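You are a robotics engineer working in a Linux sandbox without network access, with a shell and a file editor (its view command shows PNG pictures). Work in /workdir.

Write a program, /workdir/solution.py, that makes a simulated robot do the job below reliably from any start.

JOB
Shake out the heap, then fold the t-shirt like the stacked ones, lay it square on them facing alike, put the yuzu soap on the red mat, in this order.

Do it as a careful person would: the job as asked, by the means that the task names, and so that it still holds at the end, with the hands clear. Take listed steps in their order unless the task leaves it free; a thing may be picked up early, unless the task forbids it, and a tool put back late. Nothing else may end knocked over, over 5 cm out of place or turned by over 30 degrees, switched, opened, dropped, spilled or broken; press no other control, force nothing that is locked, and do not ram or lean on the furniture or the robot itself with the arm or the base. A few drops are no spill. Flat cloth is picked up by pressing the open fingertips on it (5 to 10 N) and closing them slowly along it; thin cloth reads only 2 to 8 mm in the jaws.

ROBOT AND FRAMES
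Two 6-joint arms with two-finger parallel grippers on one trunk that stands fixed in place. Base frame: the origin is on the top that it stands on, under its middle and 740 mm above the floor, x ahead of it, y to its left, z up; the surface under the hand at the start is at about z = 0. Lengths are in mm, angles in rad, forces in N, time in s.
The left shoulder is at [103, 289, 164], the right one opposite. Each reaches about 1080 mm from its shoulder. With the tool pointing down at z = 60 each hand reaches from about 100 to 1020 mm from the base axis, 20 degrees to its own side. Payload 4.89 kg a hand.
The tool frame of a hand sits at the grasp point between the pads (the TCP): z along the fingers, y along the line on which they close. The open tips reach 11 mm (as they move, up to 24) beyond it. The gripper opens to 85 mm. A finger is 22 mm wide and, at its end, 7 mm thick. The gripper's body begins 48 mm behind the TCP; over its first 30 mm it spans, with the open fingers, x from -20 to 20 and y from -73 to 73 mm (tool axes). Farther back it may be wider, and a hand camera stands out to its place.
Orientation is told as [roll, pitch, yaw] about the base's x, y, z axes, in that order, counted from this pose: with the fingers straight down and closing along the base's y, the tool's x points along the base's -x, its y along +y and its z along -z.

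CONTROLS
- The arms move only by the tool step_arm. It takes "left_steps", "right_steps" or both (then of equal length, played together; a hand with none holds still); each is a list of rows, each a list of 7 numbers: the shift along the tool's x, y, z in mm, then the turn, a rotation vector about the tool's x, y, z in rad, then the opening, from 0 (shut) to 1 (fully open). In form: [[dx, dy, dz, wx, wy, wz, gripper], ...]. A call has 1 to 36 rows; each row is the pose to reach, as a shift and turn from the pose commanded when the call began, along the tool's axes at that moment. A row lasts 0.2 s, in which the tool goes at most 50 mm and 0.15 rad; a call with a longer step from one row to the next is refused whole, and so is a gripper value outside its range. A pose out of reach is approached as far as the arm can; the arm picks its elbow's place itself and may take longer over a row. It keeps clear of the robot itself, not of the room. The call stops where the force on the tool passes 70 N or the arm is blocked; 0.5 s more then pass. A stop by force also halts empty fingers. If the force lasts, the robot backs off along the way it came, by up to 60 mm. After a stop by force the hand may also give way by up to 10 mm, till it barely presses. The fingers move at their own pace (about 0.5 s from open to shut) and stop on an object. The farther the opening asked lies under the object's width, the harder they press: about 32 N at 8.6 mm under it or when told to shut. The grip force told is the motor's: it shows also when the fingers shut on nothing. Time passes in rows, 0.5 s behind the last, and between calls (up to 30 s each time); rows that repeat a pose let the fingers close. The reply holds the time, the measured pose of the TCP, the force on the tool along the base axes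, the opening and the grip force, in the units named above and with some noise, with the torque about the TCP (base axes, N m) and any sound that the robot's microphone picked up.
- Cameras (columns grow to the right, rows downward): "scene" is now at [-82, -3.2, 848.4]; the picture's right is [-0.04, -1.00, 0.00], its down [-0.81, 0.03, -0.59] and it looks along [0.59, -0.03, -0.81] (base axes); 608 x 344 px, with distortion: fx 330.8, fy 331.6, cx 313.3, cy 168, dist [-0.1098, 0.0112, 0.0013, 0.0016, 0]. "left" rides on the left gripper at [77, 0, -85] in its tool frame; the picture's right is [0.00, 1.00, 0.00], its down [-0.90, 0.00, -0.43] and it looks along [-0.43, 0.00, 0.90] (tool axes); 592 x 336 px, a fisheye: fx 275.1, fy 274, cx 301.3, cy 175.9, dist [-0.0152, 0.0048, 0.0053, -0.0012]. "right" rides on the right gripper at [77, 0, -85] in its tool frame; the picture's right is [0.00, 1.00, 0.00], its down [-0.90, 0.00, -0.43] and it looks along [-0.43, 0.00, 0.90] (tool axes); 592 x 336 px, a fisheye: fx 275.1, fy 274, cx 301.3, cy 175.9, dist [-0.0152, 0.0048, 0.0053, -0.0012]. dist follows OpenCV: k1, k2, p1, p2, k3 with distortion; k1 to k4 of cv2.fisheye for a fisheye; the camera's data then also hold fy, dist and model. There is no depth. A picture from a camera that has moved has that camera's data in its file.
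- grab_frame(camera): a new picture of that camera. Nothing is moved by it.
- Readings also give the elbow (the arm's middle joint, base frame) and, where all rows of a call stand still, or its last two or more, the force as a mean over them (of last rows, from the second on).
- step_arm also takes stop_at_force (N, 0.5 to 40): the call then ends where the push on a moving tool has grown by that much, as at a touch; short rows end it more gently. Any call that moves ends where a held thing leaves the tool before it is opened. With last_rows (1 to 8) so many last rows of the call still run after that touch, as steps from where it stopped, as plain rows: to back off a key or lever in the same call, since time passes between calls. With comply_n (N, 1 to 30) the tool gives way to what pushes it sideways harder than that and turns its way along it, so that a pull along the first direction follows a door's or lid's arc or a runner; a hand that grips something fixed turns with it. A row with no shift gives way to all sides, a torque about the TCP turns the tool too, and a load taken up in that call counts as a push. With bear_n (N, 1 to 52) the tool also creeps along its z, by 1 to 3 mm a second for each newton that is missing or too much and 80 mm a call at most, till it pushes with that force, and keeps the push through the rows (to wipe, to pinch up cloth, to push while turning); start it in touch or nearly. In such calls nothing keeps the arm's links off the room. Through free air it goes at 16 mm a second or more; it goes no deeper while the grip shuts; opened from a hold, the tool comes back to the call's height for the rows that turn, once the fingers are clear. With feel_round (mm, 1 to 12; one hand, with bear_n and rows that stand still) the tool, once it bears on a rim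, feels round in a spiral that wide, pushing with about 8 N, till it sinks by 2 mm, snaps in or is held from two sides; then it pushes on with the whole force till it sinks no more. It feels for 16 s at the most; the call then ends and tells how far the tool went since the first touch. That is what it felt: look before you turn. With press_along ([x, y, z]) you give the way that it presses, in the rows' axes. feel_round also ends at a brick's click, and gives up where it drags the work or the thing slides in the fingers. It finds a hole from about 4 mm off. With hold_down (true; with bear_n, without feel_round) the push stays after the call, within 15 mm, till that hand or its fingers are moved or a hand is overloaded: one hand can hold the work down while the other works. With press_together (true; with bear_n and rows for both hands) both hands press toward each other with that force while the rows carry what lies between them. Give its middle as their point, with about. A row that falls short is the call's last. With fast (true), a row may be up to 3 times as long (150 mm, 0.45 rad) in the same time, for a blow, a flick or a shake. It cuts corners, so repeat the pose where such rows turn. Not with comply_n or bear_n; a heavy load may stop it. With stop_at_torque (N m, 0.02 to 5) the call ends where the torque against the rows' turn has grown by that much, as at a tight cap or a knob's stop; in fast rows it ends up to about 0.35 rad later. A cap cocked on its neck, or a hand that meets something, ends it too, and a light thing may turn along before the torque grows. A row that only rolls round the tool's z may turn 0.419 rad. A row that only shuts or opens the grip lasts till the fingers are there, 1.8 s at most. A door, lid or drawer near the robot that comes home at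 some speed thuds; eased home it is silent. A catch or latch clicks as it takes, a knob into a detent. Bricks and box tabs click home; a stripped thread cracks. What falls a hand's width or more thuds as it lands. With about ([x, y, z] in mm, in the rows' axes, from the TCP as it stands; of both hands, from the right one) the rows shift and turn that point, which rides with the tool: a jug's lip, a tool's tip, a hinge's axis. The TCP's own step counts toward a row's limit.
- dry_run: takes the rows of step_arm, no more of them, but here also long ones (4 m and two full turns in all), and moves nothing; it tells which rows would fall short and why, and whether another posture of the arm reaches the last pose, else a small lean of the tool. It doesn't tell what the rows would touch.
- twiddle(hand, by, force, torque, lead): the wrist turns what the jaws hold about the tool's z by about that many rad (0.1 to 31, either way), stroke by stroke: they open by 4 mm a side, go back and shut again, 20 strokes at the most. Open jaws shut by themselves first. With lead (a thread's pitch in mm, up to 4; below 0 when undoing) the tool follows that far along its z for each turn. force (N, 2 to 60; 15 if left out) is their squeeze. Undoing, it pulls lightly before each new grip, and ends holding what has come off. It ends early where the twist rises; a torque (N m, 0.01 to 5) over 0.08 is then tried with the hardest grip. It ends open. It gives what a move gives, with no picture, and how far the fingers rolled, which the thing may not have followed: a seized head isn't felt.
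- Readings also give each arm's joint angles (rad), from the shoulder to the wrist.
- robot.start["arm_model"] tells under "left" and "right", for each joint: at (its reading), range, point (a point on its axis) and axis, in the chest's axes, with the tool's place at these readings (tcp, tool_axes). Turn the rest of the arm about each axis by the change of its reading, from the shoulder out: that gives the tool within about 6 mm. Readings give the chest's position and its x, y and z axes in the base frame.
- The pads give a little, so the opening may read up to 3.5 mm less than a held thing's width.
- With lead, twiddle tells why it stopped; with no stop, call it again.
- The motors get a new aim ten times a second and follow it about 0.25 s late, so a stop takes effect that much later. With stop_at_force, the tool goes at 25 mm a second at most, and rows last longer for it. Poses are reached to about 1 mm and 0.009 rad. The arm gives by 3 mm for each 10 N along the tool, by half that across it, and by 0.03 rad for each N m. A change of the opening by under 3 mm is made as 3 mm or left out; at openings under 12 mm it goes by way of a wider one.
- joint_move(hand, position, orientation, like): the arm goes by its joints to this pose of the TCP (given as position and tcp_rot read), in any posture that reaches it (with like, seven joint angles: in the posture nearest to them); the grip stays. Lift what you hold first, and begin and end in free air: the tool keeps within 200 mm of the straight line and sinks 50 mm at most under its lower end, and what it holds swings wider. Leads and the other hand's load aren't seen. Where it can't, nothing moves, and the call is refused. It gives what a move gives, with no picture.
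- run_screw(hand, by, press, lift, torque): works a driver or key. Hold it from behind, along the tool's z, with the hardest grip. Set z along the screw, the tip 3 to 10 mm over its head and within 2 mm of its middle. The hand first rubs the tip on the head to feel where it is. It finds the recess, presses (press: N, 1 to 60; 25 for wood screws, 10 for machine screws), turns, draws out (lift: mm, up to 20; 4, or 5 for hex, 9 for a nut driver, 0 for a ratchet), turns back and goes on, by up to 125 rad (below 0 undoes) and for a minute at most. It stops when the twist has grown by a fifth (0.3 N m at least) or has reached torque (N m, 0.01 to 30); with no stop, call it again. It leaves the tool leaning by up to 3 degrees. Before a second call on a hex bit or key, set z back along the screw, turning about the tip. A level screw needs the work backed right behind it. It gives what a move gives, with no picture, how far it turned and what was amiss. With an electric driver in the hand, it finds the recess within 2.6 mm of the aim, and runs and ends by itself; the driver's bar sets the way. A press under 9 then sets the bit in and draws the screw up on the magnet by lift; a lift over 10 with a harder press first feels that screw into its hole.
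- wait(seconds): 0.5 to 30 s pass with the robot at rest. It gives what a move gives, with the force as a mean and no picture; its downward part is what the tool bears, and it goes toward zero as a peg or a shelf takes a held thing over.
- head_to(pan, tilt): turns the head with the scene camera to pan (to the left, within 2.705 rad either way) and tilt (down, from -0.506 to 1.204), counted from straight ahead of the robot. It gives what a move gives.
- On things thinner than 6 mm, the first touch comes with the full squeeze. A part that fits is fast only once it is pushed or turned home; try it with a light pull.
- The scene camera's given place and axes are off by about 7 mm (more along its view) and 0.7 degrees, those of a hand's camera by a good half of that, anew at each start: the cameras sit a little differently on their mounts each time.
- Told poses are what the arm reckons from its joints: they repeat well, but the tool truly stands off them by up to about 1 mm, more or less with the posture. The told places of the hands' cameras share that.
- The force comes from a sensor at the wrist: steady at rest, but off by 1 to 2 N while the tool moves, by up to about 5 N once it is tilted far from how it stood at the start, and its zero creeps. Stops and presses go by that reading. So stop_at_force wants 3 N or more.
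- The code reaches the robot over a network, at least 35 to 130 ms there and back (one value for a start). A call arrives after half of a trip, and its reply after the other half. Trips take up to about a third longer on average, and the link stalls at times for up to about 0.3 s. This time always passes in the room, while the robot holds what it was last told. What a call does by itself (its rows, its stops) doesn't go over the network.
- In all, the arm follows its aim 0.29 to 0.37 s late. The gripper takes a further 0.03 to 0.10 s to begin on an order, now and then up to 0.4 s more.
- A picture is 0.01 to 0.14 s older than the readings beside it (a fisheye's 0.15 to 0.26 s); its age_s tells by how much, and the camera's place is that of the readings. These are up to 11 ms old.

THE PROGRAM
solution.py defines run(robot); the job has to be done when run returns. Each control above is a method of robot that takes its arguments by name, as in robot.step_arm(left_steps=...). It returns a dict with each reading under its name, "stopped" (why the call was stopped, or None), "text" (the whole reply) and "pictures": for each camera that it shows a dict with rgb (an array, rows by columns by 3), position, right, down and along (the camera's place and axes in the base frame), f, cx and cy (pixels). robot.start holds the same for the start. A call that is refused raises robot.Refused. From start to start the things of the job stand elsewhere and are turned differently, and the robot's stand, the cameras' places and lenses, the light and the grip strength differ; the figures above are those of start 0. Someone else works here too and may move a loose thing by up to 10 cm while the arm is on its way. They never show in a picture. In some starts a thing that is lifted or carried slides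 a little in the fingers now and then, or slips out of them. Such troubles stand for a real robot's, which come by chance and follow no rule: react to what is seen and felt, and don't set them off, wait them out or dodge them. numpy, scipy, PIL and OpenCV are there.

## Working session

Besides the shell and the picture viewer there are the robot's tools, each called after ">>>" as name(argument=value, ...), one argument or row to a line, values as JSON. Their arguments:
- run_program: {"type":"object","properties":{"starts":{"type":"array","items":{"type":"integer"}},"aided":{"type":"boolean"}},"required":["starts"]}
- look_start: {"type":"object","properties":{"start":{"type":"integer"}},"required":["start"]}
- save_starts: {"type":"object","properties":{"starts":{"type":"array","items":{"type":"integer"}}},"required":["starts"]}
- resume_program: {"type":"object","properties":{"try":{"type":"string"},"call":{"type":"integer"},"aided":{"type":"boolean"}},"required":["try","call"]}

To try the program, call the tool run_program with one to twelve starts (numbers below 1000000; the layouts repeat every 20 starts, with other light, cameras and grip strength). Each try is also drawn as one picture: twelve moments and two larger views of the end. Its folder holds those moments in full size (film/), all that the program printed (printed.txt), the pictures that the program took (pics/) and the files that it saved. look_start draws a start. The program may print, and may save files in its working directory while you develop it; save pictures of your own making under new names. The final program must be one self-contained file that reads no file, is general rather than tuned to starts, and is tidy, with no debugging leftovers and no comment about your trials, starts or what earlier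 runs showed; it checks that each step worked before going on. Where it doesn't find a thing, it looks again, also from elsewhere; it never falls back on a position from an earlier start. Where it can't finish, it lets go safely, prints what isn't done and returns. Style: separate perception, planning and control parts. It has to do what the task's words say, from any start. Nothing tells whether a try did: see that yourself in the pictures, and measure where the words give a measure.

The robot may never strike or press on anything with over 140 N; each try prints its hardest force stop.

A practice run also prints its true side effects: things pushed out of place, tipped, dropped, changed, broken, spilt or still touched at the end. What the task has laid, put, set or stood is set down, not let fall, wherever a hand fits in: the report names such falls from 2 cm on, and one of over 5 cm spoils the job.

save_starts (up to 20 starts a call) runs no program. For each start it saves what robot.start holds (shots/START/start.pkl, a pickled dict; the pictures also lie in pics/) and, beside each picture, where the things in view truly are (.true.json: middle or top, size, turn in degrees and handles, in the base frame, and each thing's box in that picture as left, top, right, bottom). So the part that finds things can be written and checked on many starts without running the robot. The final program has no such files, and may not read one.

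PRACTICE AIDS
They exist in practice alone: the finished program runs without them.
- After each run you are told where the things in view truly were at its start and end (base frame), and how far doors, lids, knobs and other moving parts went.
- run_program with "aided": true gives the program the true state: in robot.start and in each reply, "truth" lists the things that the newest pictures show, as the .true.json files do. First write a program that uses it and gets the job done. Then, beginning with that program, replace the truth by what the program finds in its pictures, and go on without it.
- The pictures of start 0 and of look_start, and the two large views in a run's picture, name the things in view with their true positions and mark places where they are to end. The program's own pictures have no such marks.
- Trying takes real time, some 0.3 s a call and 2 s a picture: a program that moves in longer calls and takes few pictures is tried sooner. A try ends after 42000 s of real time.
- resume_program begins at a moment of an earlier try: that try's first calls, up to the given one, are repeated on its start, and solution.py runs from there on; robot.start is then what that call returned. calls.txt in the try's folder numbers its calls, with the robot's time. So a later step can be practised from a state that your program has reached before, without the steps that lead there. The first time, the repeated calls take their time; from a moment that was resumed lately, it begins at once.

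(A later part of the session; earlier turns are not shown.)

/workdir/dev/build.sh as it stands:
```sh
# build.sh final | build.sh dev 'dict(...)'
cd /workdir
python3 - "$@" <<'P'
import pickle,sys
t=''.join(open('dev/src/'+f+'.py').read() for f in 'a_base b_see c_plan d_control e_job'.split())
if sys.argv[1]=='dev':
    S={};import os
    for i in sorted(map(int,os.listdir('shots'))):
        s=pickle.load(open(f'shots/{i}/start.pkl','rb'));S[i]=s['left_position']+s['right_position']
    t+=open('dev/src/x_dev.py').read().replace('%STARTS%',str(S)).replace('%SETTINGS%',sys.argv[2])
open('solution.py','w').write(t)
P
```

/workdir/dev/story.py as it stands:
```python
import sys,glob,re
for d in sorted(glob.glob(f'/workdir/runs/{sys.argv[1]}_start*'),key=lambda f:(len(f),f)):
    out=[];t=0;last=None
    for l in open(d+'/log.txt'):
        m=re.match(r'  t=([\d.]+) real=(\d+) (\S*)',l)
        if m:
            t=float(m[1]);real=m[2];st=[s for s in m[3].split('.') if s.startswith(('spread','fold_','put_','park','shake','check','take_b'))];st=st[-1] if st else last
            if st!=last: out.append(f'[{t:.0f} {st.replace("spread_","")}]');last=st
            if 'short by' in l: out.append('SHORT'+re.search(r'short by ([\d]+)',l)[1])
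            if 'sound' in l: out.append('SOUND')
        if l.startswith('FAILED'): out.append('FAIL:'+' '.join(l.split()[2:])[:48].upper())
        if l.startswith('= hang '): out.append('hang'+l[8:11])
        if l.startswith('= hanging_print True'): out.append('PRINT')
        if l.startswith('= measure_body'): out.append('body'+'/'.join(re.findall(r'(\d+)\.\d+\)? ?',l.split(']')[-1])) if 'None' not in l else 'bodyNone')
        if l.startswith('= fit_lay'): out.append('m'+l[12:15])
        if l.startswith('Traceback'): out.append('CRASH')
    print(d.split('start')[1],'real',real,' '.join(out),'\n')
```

>>> run_program(
  starts=[100,102,103,106,107,108,111,112,114,119,109,110],
  aided=true,
)

```text
start 100: the program ran to its end; ended at 290 s after 192 calls; force stops 0; side effects: none; picture: runs/026_start100/film.png
truly, at the start (base frame, mm): blue t-shirt middle [463.0, 106.0, 37.0], its own corners (two of the hem, then the upper outer ends) [[469.0, 179.0, 3.0], [484.0, 94.0, 20.0], [361.0, 94.0, 1.0], [541.0, 158.0, 1.0]], the middle of its top edge [412.0, 15.0, 3.0], 16% lying open; yuzu soap middle [684.0, 380.0, 12.0], turned -116.0 degrees; red mat top [531.0, -524.0, 6.0], turned -71.0 degrees; folded blue t-shirt middle [465.0, -356.0, 36.0], turned -70.0 degrees; folded blue t-shirt middle [478.0, -357.0, 15.0], turned -72.0 degrees
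truly, at the end (base frame, mm): blue t-shirt middle [463.0, -359.0, 59.0], its own corners (two of the hem, then the upper outer ends) [[551.0, -274.0, 58.0], [572.0, -365.0, 55.0], [519.0, -453.0, 48.0], [481.0, -281.0, 61.0]], the middle of its top edge [573.0, -321.0, 53.0], 28% lying open; yuzu soap middle [529.0, -527.0, 19.0], turned 18.0 degrees; red mat top [531.0, -524.0, 6.0], turned -71.0 degrees; black guest tray middle [491.0, -408.0, 10.0], turned -71.0 degrees; folded blue t-shirt middle [465.0, -356.0, 36.0], turned -70.0 degrees; folded blue t-shirt middle [478.0, -357.0, 15.0], turned -72.0 degrees

start 102: the program ran to its end; ended at 267 s after 175 calls; force stops 0; side effects: none; picture: runs/026_start102/film.png
truly, at the start (base frame, mm): blue t-shirt middle [440.0, 164.0, 37.0], its own corners (two of the hem, then the upper outer ends) [[442.0, 237.0, 3.0], [462.0, 152.0, 20.0], [340.0, 145.0, 1.0], [516.0, 220.0, 1.0]], the middle of its top edge [395.0, 70.0, 3.0], 16% lying open; yuzu soap middle [656.0, 444.0, 12.0], turned -86.0 degrees; red mat top [416.0, -522.0, 6.0], turned -108.0 degrees; folded blue t-shirt middle [465.0, -348.0, 36.0], turned -107.0 degrees; folded blue t-shirt middle [472.0, -358.0, 15.0], turned -109.0 degrees
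truly, at the end (base frame, mm): blue t-shirt middle [464.0, -347.0, 59.0], its own corners (two of the hem, then the upper outer ends) [[592.0, -351.0, 52.0], [536.0, -444.0, 54.0], [495.0, -356.0, 52.0], [474.0, -314.0, 59.0]], the middle of its top edge [586.0, -365.0, 54.0], 29% lying open; yuzu soap middle [418.0, -525.0, 19.0], turned 162.0 degrees; red mat top [416.0, -522.0, 6.0], turned -108.0 degrees; black guest tray middle [454.0, -405.0, 10.0], turned -108.0 degrees; folded blue t-shirt middle [465.0, -348.0, 36.0], turned -107.0 degrees; folded blue t-shirt middle [472.0, -358.0, 15.0], turned -109.0 degrees

start 103: the program ran to its end; ended at 500 s after 325 calls; force stops 0; side effects: none; picture: runs/026_start103/film.png
truly, at the start (base frame, mm): blue t-shirt middle [429.0, 141.0, 35.0], its own corners (two of the hem, then the upper outer ends) [[370.0, 113.0, 1.0], [419.0, 162.0, 1.0], [535.0, 134.0, 2.0], [455.0, 102.0, 1.0]], the middle of its top edge [445.0, 120.0, 77.0], 17% lying open; yuzu soap middle [532.0, 392.0, 12.0], turned -115.0 degrees; red mat top [516.0, -540.0, 6.0], turned -86.0 degrees; folded blue t-shirt middle [496.0, -361.0, 36.0], turned -85.0 degrees; folded blue t-shirt middle [508.0, -366.0, 15.0], turned -87.0 degrees; black guest tray middle [507.0, -417.0, 10.0], turned -86.0 degrees
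truly, at the end (base frame, mm): blue t-shirt middle [482.0, -366.0, 59.0], its own corners (two of the hem, then the upper outer ends) [[586.0, -317.0, 59.0], [602.0, -418.0, 59.0], [489.0, -408.0, 51.0], [503.0, -334.0, 52.0]], the middle of its top edge [599.0, -340.0, 54.0], 27% lying open; yuzu soap middle [515.0, -539.0, 19.0], turned 4.0 degrees; red mat top [516.0, -540.0, 6.0], turned -86.0 degrees; black guest tray middle [508.0, -417.0, 10.0], turned -86.0 degrees; folded blue t-shirt middle [496.0, -361.0, 36.0], turned -85.0 degrees; folded blue t-shirt middle [508.0, -366.0, 15.0], turned -87.0 degrees

start 106: the program ran to its end; ended at 246 s after 169 calls; force stops 0; side effects: none; picture: runs/026_start106/film.png
truly, at the start (base frame, mm): blue t-shirt middle [450.0, 167.0, 35.0], its own corners (two of the hem, then the upper outer ends) [[509.0, 195.0, 1.0], [461.0, 146.0, 1.0], [345.0, 174.0, 2.0], [424.0, 206.0, 1.0]], the middle of its top edge [434.0, 188.0, 77.0], 17% lying open; yuzu soap middle [560.0, 326.0, 12.0], turned -123.0 degrees; red mat top [504.0, -557.0, 6.0], turned -96.0 degrees; folded blue t-shirt middle [517.0, -377.0, 36.0], turned -95.0 degrees; folded blue t-shirt middle [526.0, -392.0, 15.0], turned -98.0 degrees
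truly, at the end (base frame, mm): blue t-shirt middle [509.0, -371.0, 59.0], its own corners (two of the hem, then the upper outer ends) [[619.0, -349.0, 60.0], [616.0, -433.0, 59.0], [541.0, -348.0, 52.0], [541.0, -361.0, 59.0]], the middle of its top edge [632.0, -384.0, 59.0], 28% lying open; yuzu soap middle [504.0, -554.0, 19.0], turned -6.0 degrees; red mat top [504.0, -557.0, 6.0], turned -96.0 degrees; black guest tray middle [518.0, -435.0, 10.0], turned -96.0 degrees; folded blue t-shirt middle [517.0, -377.0, 36.0], turned -95.0 degrees; folded blue t-shirt middle [526.0, -392.0, 15.0], turned -98.0 degrees

start 107: the program ran to its end; ended at 240 s after 167 calls; force stops 0; side effects: none; picture: runs/026_start107/film.png
truly, at the start (base frame, mm): blue t-shirt middle [450.0, 121.0, 35.0], its own corners (two of the hem, then the upper outer ends) [[512.0, 140.0, 1.0], [457.0, 98.0, 1.0], [346.0, 143.0, 2.0], [430.0, 163.0, 1.0]], the middle of its top edge [437.0, 144.0, 77.0], 17% lying open; yuzu soap middle [569.0, 341.0, 12.0], turned -132.0 degrees; red mat top [441.0, -550.0, 6.0], turned -81.0 degrees
truly, at the end (base frame, mm): blue t-shirt middle [396.0, -373.0, 60.0], its own corners (two of the hem, then the upper outer ends) [[496.0, -345.0, 53.0], [523.0, -417.0, 59.0], [405.0, -350.0, 55.0], [389.0, -339.0, 57.0]], the middle of its top edge [515.0, -356.0, 59.0], 28% lying open; yuzu soap middle [444.0, -550.0, 19.0], turned 10.0 degrees; red mat top [441.0, -550.0, 6.0], turned -81.0 degrees; black guest tray middle [422.0, -429.0, 10.0], turned -81.0 degrees; folded blue t-shirt middle [406.0, -374.0, 36.0], turned -80.0 degrees; folded blue t-shirt middle [420.0, -373.0, 15.0], turned -82.0 degrees

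start 108: the program ran to its end; ended at 408 s after 238 calls; force stops 0; side effects: none; picture: runs/026_start108/film.png
truly, at the start (base frame, mm): blue t-shirt middle [399.0, 155.0, 37.0], its own corners (two of the hem, then the upper outer ends) [[397.0, 82.0, 3.0], [377.0, 166.0, 20.0], [499.0, 174.0, 1.0], [324.0, 98.0, 1.0]], the middle of its top edge [444.0, 249.0, 3.0], 17% lying open; yuzu soap middle [619.0, 490.0, 12.0], turned -106.0 degrees; red mat top [544.0, -523.0, 6.0], turned -65.0 degrees; folded blue t-shirt middle [460.0, -364.0, 36.0], turned -63.0 degrees; folded blue t-shirt middle [473.0, -365.0, 15.0], turned -66.0 degrees
truly, at the end (base frame, mm): blue t-shirt middle [442.0, -362.0, 61.0], its own corners (two of the hem, then the upper outer ends) [[519.0, -274.0, 50.0], [556.0, -360.0, 57.0], [450.0, -358.0, 58.0], [474.0, -379.0, 65.0]], the middle of its top edge [560.0, -327.0, 52.0], 27% lying open; yuzu soap middle [543.0, -520.0, 19.0], turned 25.0 degrees; red mat top [544.0, -523.0, 6.0], turned -65.0 degrees; black guest tray middle [491.0, -412.0, 10.0], turned -65.0 degrees; folded blue t-shirt middle [460.0, -364.0, 36.0], turned -63.0 degrees; folded blue t-shirt middle [473.0, -365.0, 15.0], turned -66.0 degrees

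start 111: the program ran to its end; ended at 386 s after 234 calls; force stops 0; side effects: none; picture: runs/026_start111/film.png
truly, at the start (base frame, mm): blue t-shirt middle [384.0, 138.0, 35.0], its own corners (two of the hem, then the upper outer ends) [[326.0, 109.0, 1.0], [373.0, 160.0, 1.0], [490.0, 136.0, 2.0], [411.0, 101.0, 1.0]], the middle of its top edge [401.0, 118.0, 77.0], 17% lying open; yuzu soap middle [511.0, 541.0, 12.0], turned -98.0 degrees; red mat top [477.0, -473.0, 6.0], turned -89.0 degrees; folded blue t-shirt middle [467.0, -293.0, 36.0], turned -88.0 degrees; folded blue t-shirt middle [477.0, -303.0, 15.0], turned -91.0 degrees; black guest tray middle [475.0, -350.0, 10.0], turned -89.0 degrees
truly, at the end (base frame, mm): blue t-shirt middle [459.0, -294.0, 60.0], its own corners (two of the hem, then the upper outer ends) [[563.0, -240.0, 58.0], [573.0, -331.0, 62.0], [463.0, -346.0, 54.0], [496.0, -224.0, 61.0]], the middle of its top edge [578.0, -290.0, 50.0], 28% lying open; yuzu soap middle [481.0, -474.0, 19.0], turned 0.0 degrees; red mat top [477.0, -473.0, 6.0], turned -89.0 degrees; black guest tray middle [475.0, -350.0, 10.0], turned -89.0 degrees; folded blue t-shirt middle [467.0, -293.0, 36.0], turned -88.0 degrees; folded blue t-shirt middle [477.0, -303.0, 15.0], turned -91.0 degrees

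start 112: the program ran to its end; ended at 272 s after 187 calls; force stops 0; side effects: none; picture: runs/026_start112/film.png
truly, at the start (base frame, mm): blue t-shirt middle [431.0, 156.0, 37.0], its own corners (two of the hem, then the upper outer ends) [[429.0, 82.0, 3.0], [409.0, 167.0, 20.0], [531.0, 174.0, 1.0], [356.0, 98.0, 1.0]], the middle of its top edge [475.0, 250.0, 3.0], 17% lying open; yuzu soap middle [519.0, 498.0, 12.0], turned -82.0 degrees; red mat top [551.0, -467.0, 6.0], turned -74.0 degrees; folded blue t-shirt middle [493.0, -296.0, 36.0], turned -72.0 degrees
truly, at the end (base frame, mm): blue t-shirt middle [489.0, -294.0, 60.0], its own corners (two of the hem, then the upper outer ends) [[577.0, -255.0, 53.0], [613.0, -325.0, 51.0], [517.0, -262.0, 52.0], [505.0, -296.0, 57.0]], the middle of its top edge [602.0, -251.0, 51.0], 28% lying open; yuzu soap middle [552.0, -468.0, 19.0], turned 16.0 degrees; red mat top [551.0, -467.0, 6.0], turned -74.0 degrees; black guest tray middle [516.0, -349.0, 10.0], turned -74.0 degrees; folded blue t-shirt middle [493.0, -296.0, 36.0], turned -72.0 degrees; folded blue t-shirt middle [507.0, -294.0, 15.0], turned -75.0 degrees

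start 114: the program ran to its end; ended at 251 s after 169 calls; force stops 0; side effects: none; picture: runs/026_start114/film.png
truly, at the start (base frame, mm): blue t-shirt middle [446.0, 82.0, 35.0], its own corners (two of the hem, then the upper outer ends) [[508.0, 100.0, 1.0], [452.0, 59.0, 1.0], [343.0, 106.0, 2.0], [426.0, 124.0, 1.0]], the middle of its top edge [433.0, 105.0, 77.0], 17% lying open; yuzu soap middle [564.0, 404.0, 12.0], turned -82.0 degrees; red mat top [314.0, -619.0, 6.0], turned -115.0 degrees
truly, at the end (base frame, mm): blue t-shirt middle [383.0, -451.0, 60.0], its own corners (two of the hem, then the upper outer ends) [[507.0, -454.0, 61.0], [458.0, -533.0, 66.0], [400.0, -456.0, 51.0], [363.0, -492.0, 59.0]], the middle of its top edge [486.0, -510.0, 54.0], 28% lying open; yuzu soap middle [311.0, -618.0, 19.0], turned 153.0 degrees; red mat top [314.0, -619.0, 6.0], turned -116.0 degrees; black guest tray middle [367.0, -508.0, 10.0], turned -116.0 degrees; folded blue t-shirt middle [385.0, -454.0, 36.0], turned -114.0 degrees; folded blue t-shirt middle [390.0, -466.0, 15.0], turned -117.0 degrees

start 119: the program ran to its end; ended at 228 s after 157 calls; force stops 0; side effects: none; picture: runs/026_start119/film.png
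truly, at the start (base frame, mm): blue t-shirt middle [410.0, 113.0, 35.0], its own corners (two of the hem, then the upper outer ends) [[351.0, 88.0, 1.0], [400.0, 135.0, 1.0], [516.0, 103.0, 2.0], [435.0, 74.0, 1.0]], the middle of its top edge [426.0, 92.0, 77.0], 17% lying open; yuzu soap middle [620.0, 321.0, 12.0], turned -113.0 degrees; red mat top [536.0, -521.0, 6.0], turned -67.0 degrees; folded blue t-shirt middle [458.0, -359.0, 36.0], turned -66.0 degrees; folded blue t-shirt middle [471.0, -360.0, 15.0], turned -68.0 degrees; black guest tray middle [487.0, -408.0, 10.0], turned -67.0 degrees
truly, at the end (base frame, mm): blue t-shirt middle [456.0, -363.0, 59.0], its own corners (two of the hem, then the upper outer ends) [[537.0, -274.0, 55.0], [561.0, -349.0, 56.0], [462.0, -353.0, 59.0], [487.0, -376.0, 61.0]], the middle of its top edge [568.0, -312.0, 47.0], 29% lying open; yuzu soap middle [538.0, -525.0, 19.0], turned 23.0 degrees; red mat top [536.0, -521.0, 6.0], turned -67.0 degrees; black guest tray middle [487.0, -408.0, 10.0], turned -67.0 degrees; folded blue t-shirt middle [458.0, -359.0, 36.0], turned -66.0 degrees; folded blue t-shirt middle [471.0, -360.0, 15.0], turned -68.0 degrees

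start 109: the program ran to its end; ended at 229 s after 159 calls; force stops 0; side effects: none; picture: runs/026_start109/film.png
truly, at the start (base frame, mm): blue t-shirt middle [439.0, 120.0, 37.0], its own corners (two of the hem, then the upper outer ends) [[432.0, 47.0, 3.0], [418.0, 133.0, 20.0], [540.0, 131.0, 1.0], [360.0, 69.0, 1.0]], the middle of its top edge [491.0, 211.0, 3.0], 17% lying open; yuzu soap middle [579.0, 464.0, 12.0], turned -81.0 degrees; red mat top [427.0, -553.0, 6.0], turned -105.0 degrees; folded blue t-shirt middle [466.0, -377.0, 36.0], turned -103.0 degrees
truly, at the end (base frame, mm): blue t-shirt middle [463.0, -375.0, 59.0], its own corners (two of the hem, then the upper outer ends) [[581.0, -366.0, 59.0], [551.0, -443.0, 55.0], [498.0, -348.0, 54.0], [465.0, -414.0, 56.0]], the middle of its top edge [582.0, -397.0, 48.0], 28% lying open; yuzu soap middle [429.0, -553.0, 19.0], turned 166.0 degrees; red mat top [427.0, -553.0, 6.0], turned -105.0 degrees; black guest tray middle [458.0, -434.0, 10.0], turned -105.0 degrees; folded blue t-shirt middle [466.0, -377.0, 36.0], turned -103.0 degrees; folded blue t-shirt middle [473.0, -393.0, 15.0], turned -106.0 degrees

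start 110: the program ran to its end; ended at 397 s after 237 calls; force stops 0; side effects: none; picture: runs/026_start110/film.png
truly, at the start (base frame, mm): blue t-shirt middle [468.0, 129.0, 37.0], its own corners (two of the hem, then the upper outer ends) [[476.0, 202.0, 3.0], [490.0, 116.0, 20.0], [367.0, 118.0, 1.0], [548.0, 180.0, 1.0]], the middle of its top edge [417.0, 39.0, 3.0], 16% lying open; yuzu soap middle [609.0, 393.0, 12.0], turned -85.0 degrees; red mat top [492.0, -516.0, 6.0], turned -97.0 degrees; folded blue t-shirt middle [507.0, -336.0, 36.0], turned -96.0 degrees; folded blue t-shirt middle [516.0, -348.0, 15.0], turned -98.0 degrees; black guest tray middle [507.0, -394.0, 10.0], turned -97.0 degrees
truly, at the end (base frame, mm): blue t-shirt middle [496.0, -337.0, 59.0], its own corners (two of the hem, then the upper outer ends) [[606.0, -297.0, 54.0], [593.0, -396.0, 56.0], [529.0, -423.0, 56.0], [539.0, -264.0, 62.0]], the middle of its top edge [616.0, -345.0, 48.0], 29% lying open; yuzu soap middle [490.0, -515.0, 19.0], turned 173.0 degrees; red mat top [492.0, -516.0, 6.0], turned -97.0 degrees; black guest tray middle [507.0, -394.0, 10.0], turned -97.0 degrees; folded blue t-shirt middle [507.0, -336.0, 36.0], turned -96.0 degrees; folded blue t-shirt middle [516.0, -348.0, 15.0], turned -98.0 degrees
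```

```bash
cd /workdir/dev; sh build.sh final; python3 story.py 026; python3 pile2.py 026 /tmp/pile26.png | sed 's/np.float64//'
```

```text
100 real 3530 [8 park_soap] [35 shake_out] [38 across] hang531 [90 further] m.95 [93 across] hang522 [142 further] m.95 [144 by_hem] hang342 PRINT hang329 [190 fold_sides] body475/347/2 [193 fold_side] [204 fold_sides] [207 fold_side] [219 fold_in_half] body484/212/22 [240 put_on_stack] body262/217/15 [266 check_pile] [268 put_soap_on_mat] 

102 real 3380 [6 park_soap] [37 shake_out] [40 across] hang451 [98 further] m.86 [102 by_sleeves] hang461 [133 further] m.94 [136 by_hem] hang334 [166 fold_sides] body464/342/4 [169 fold_side] [180 fold_sides] [183 fold_side] [196 fold_in_half] body468/205/12 [217 put_on_stack] body254/215/10 [242 check_pile] [244 put_soap_on_mat] 

103 real 6085 [7 park_soap] [36 shake_out] [39 across] hang495 [93 further] m.94 [96 by_hem] hang327 [121 fold_sides] body474/342/4 [125 fold_side] [136 fold_sides] [139 fold_side] [151 fold_in_half] body477/207/12 [172 put_on_stack] body261/210/7 FAIL:THE JAWS DID NOT GET HOLD OF THE CLOTH [204 put_down] [214 shake_out] [217 across] hang471 [273 further] m.92 [276 across] hang524 [314 further] m.96 [317 by_sleeves] hang517 [339 further] m.97 [342 by_hem] hang344 PRINT hang338 [392 fold_sides] body470/347/5 [396 fold_side] [409 fold_sides] [412 fold_side] [425 fold_in_half] body475/210/12 [449 put_on_stack] body259/217/2 [474 check_pile] [477 put_soap_on_mat] 

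106 real 3049 [8 park_soap] [34 shake_out] [37 across] hang504 [91 further] m.93 [94 by_sleeves] hang521 [114 further] m.96 [117 by_hem] hang337 [147 fold_sides] body478/347/5 [151 fold_side] [164 fold_sides] [167 fold_side] [178 fold_in_half] body480/215/10 [198 put_on_stack] body255/223/8 [224 check_pile] [226 put_soap_on_mat] 

107 real 2953 [8 park_soap] [34 shake_out] [37 across] hang531 [89 further] m.97 [92 by_sleeves] hang519 [114 further] m.97 [117 by_hem] hang334 [138 fold_sides] body483/347/2 [141 fold_side] [153 fold_sides] [155 fold_side] [171 fold_in_half] body490/210/12 [191 put_on_stack] body259/217/7 [215 check_pile] [217 put_soap_on_mat] 

108 real 5203 [7 park_soap] [36 shake_out] [39 across] hang428 [94 further] m.97 [97 across] hang461 [140 further] m.59 [142 shake_out] [144 across] FAIL:THE SHIRT DOES NOT HANG OUT [166 put_down] [179 shake_out] [181 across] hang447 [235 further] m.94 [239 by_sleeves] hang503 [263 further] m.96 [266 by_hem] hang329 [290 fold_sides] body481/337/2 [293 fold_side] [308 fold_sides] [311 fold_side] [326 fold_in_half] body484/202/10 [355 put_on_stack] body257/205/7 [381 check_pile] [384 put_soap_on_mat] 

109 real 2952 [8 park_soap] [36 shake_out] [39 across] hang477 [92 further] m.93 [95 by_hem] hang348 [117 fold_sides] body480/337/5 [119 fold_side] [132 fold_sides] [134 fold_side] [154 fold_in_half] body482/202/9 [175 put_on_stack] body264/205/9 [204 check_pile] [206 put_soap_on_mat] 

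110 real 4915 [7 park_soap] [34 shake_out] [36 across] hang496 [91 further] m.90 [94 across] hang397 [145 further] m.70 [146 shake_out] [149 across] hang523 [199 further] m.89 [202 by_sleeves] hang509 [225 further] m.96 [228 by_hem] hang335 PRINT hang339 [288 fold_sides] body470/350/5 [290 fold_side] [302 fold_sides] [305 fold_side] [317 fold_in_half] body478/220/15 [349 put_on_stack] body261/220/7 [373 check_pile] [376 put_soap_on_mat] 

111 real 4848 [8 park_soap] [36 shake_out] [39 across] hang393 [95 further] m.60 [96 shake_out] [99 across] FAIL:THE SHIRT DOES NOT HANG OUT [120 put_down] [132 shake_out] [135 across] hang524 [196 further] m.92 [200 by_sleeves] hang513 [222 further] m.96 [225 by_hem] hang333 PRINT hang335 [282 fold_sides] body464/345/2 [284 fold_side] [296 fold_sides] [299 fold_side] [312 fold_in_half] body476/212/10 [336 put_on_stack] body256/212/9 [361 check_pile] [364 put_soap_on_mat] 

112 real 3354 [7 park_soap] [36 shake_out] [39 across] hang392 [92 further] m.91 [95 by_hem] hang260 [118 fold_sides] body491/313/27 [119 further] m.83 [122 by_sleeves] hang436 [144 further] m.97 [147 by_hem] hang329 [170 fold_sides] body494/357/5 [173 fold_side] [186 fold_sides] [188 fold_side] [201 fold_in_half] body495/212/12 [223 put_on_stack] body265/220/15 [248 check_pile] [251 put_soap_on_mat] 

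114 real 3100 [9 park_soap] [36 shake_out] [39 across] hang504 [90 further] m.92 [92 by_sleeves] hang513 [114 further] m.97 [118 by_hem] hang336 [142 fold_sides] body485/342/7 [145 fold_side] [157 fold_sides] [159 fold_side] [173 fold_in_half] body487/205/12 [200 put_on_stack] body261/215/5 [226 check_pile] [229 put_soap_on_mat] 

119 real 2877 [8 park_soap] [35 shake_out] [38 across] hang461 [89 further] m.95 [92 by_hem] hang338 [119 fold_sides] body489/355/7 [122 fold_side] [136 fold_sides] [139 fold_side] [151 fold_in_half] body490/212/7 [177 put_on_stack] body268/220/5 [201 check_pile] [204 put_soap_on_mat] 

100/d078 stack [-0.7 -4.4] 238 218 pile along [-118. -111.  111.  129.] across [-118. -107.   98.  108.] ('box', 249, 224, -2, 'fill', (0.89), 'print', [-21.0, -10.0])
          corners seen [106.  97.] [-106.  104.] [ -99. -111.] [ 112. -101.] true [109. 100.] [-104.  106.] [-104. -106.] [111. -97.] z 59.0 82.0 own [109.  48.] [ 97. -45.] [  18. -110.] [41. 65.] [113.  -4.]
102/d069 stack [ 0.6 -6.9] 239 218 pile along [-115. -107.  117.  132.] across [-118. -109.   99.  106.] ('box', 246, 223, 0, 'fill', (0.92), 'print', [-23.0, 8.0])
          corners seen [117.  99.] [-108.  103.] [-101. -115.] [ 110. -102.] true [125.  90.] [-107.  110.] [-103. -110.] [  95. -108.] z 59.0 83.0 own [122.  34.] [ 96. -71.] [31.  1.] [-1. 35.] [121.  19.]
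103/d131 stack [-1.2 -2. ] 238 217 pile along [-126. -119.  100.  113.] across [-115. -108.   99.  106.] ('box', 240, 220, 0, 'fill', (0.93), 'print', [-31.0, -0.0])
          corners seen [101. 101.] [-117.  102.] [-115. -111.] [  95. -105.] true [ 96. 103.] [-117.   98.] [-115. -115.] [ 105. -107.] z 59.0 83.0 own [93. 36.] [101. -66.] [-11. -46.] [ 9. 26.] [104.  12.]
106/d067 stack [-0.8 -1.7] 240 217 pile along [-121. -113.  110.  125.] across [-112. -103.  112.  121.] ('box', 244, 229, 2, 'fill', (0.92), 'print', [-37.0, 7.0])
          corners seen [110.  89.] [-116.  110.] [-109. -106.] [ 104. -102.] true [102.  97.] [-108.  114.] [-104. -107.] [ 107. -104.] z 59.0 83.0 own [99. 37.] [104. -47.] [21. 31.] [23. 18.] [115.   3.]
107/d067 stack [ 0.1 -2.4] 239 218 pile along [-122. -115.  106.  122.] across [-117. -106.  104.  112.] ('box', 243, 225, 2, 'fill', (0.92), 'print', [-35.0, 6.0])
          corners seen [101.  96.] [-114.  101.] [-112. -114.] [ 111. -100.] true [106.  96.] [-109.  106.] [-115. -107.] [ 109. -100.] z 60.0 89.0 own [94. 13.] [108. -63.] [ 3. 24.] [-11.  37.] [110.  -1.]
108/d085 stack [-1.1  1.1] 239 217 pile along [-126. -118.  100.  109.] across [-100.  -92.  114.  127.] ('box', 238, 220, -3, 'fill', (0.93), 'print', [-41.0, 14.0])
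          corners seen [104. 106.] [-103.  124.] [-121.  -86.] [108. -80.] true [109. 105.] [-106.  119.] [-117.  -90.] [107. -80.] z 61.0 88.0 own [93. 53.] [ 87. -40.] [-6. 10.] [  6. -20.] [106. -12.]
109/d063 stack [ 0.3 -2.9] 238 218 pile along [-116. -108.  114.  131.] across [-110. -102.  104.  111.] ('box', 247, 222, 0, 'fill', (0.91), 'print', [-25.0, 7.0])
          corners seen [111.  98.] [-108.  108.] [-107. -106.] [112. -96.] true [110. 101.] [-108.  107.] [-107. -107.] [107. -95.] z 59.0 82.0 own [110.  37.] [ 98. -45.] [25. 35.] [  7. -36.] [118.   7.]
110/d090 stack [-5.  -2.6] 239 218 pile along [-132. -124.  100.  115.] across [-118. -108.  102.  108.] ('box', 244, 225, 2, 'fill', (0.92), 'print', [-25.0, 1.0])
          corners seen [102. 101.] [-126.  104.] [-119. -113.] [  97. -100.] true [105. 103.] [-122.  102.] [-107. -114.] [  95. -105.] z 59.0 89.0 own [94. 49.] [ 92. -51.] [ 31. -84.] [24. 75.] [109.   2.]
111/d091 stack [ 0.4 -3.8] 239 215 pile along [-119. -113.  108.  125.] across [-119. -108.  100.  106.] ('box', 243, 225, 0, 'fill', (0.91), 'print', [-24.0, -7.0])
          corners seen [102. 104.] [-115.  101.] [-107. -119.] [ 104. -102.] true [102. 103.] [-113.  104.] [-106. -118.] [ 105. -104.] z 60.0 82.0 own [98. 50.] [105. -42.] [ -6. -53.] [31. 68.] [111.  -1.]
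112/d078 stack [-1.1 -3.2] 238 217 pile along [-120. -111.  111.  123.] across [-114. -106.  109.  117.] ('box', 241, 230, -1, 'fill', (0.93), 'print', [-30.0, 8.0])
          corners seen [115.  98.] [-101.  107.] [-117. -106.] [ 106. -109.] true [105. 100.] [-100.  107.] [-113. -106.] [ 107. -108.] z 60.0 88.0 own [93. 13.] [105. -65.] [33. 25.] [11. -4.] [118.   9.]
114/d067 stack [-1.2 -1. ] 238 217 pile along [-118. -109.  115.  129.] across [-112. -100.  107.  120.] ('box', 247, 220, -3, 'fill', (0.92), 'print', [-28.0, 6.0])
          corners seen [111. 100.] [-102.  118.] [-106.  -97.] [ 109. -100.] true [119. 106.] [-103.  117.] [-106.  -96.] [106. -94.] z 60.0 87.0 own [111.  50.] [ 99. -42.] [15.  4.] [ -5. -44.] [115. -10.]
119/d063 stack [-3.  -4.8] 239 216 pile along [-120. -113.  113.  129.] across [-118. -109.   98.  106.] ('box', 247, 221, 1, 'fill', (0.92), 'print', [-21.0, -9.0])
          corners seen [102. 103.] [-114.  100.] [-112. -114.] [ 111. -106.] true [108. 107.] [-110.  102.] [-111. -111.] [ 109. -103.] z 59.0 88.0 own [107.  46.] [ 98. -33.] [6. 4.] [ 20. -27.] [120.  -2.]
```

```bash
cd /workdir; ls; wc -l solution.py; ls -la /tmp/pile26.png
```

```text
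__pycache__
dev
pics
runs
shots
solution.py
start0
1269 solution.py
-rw-r--r-- 1 agent agent 1569775 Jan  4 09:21 /tmp/pile26.png
```

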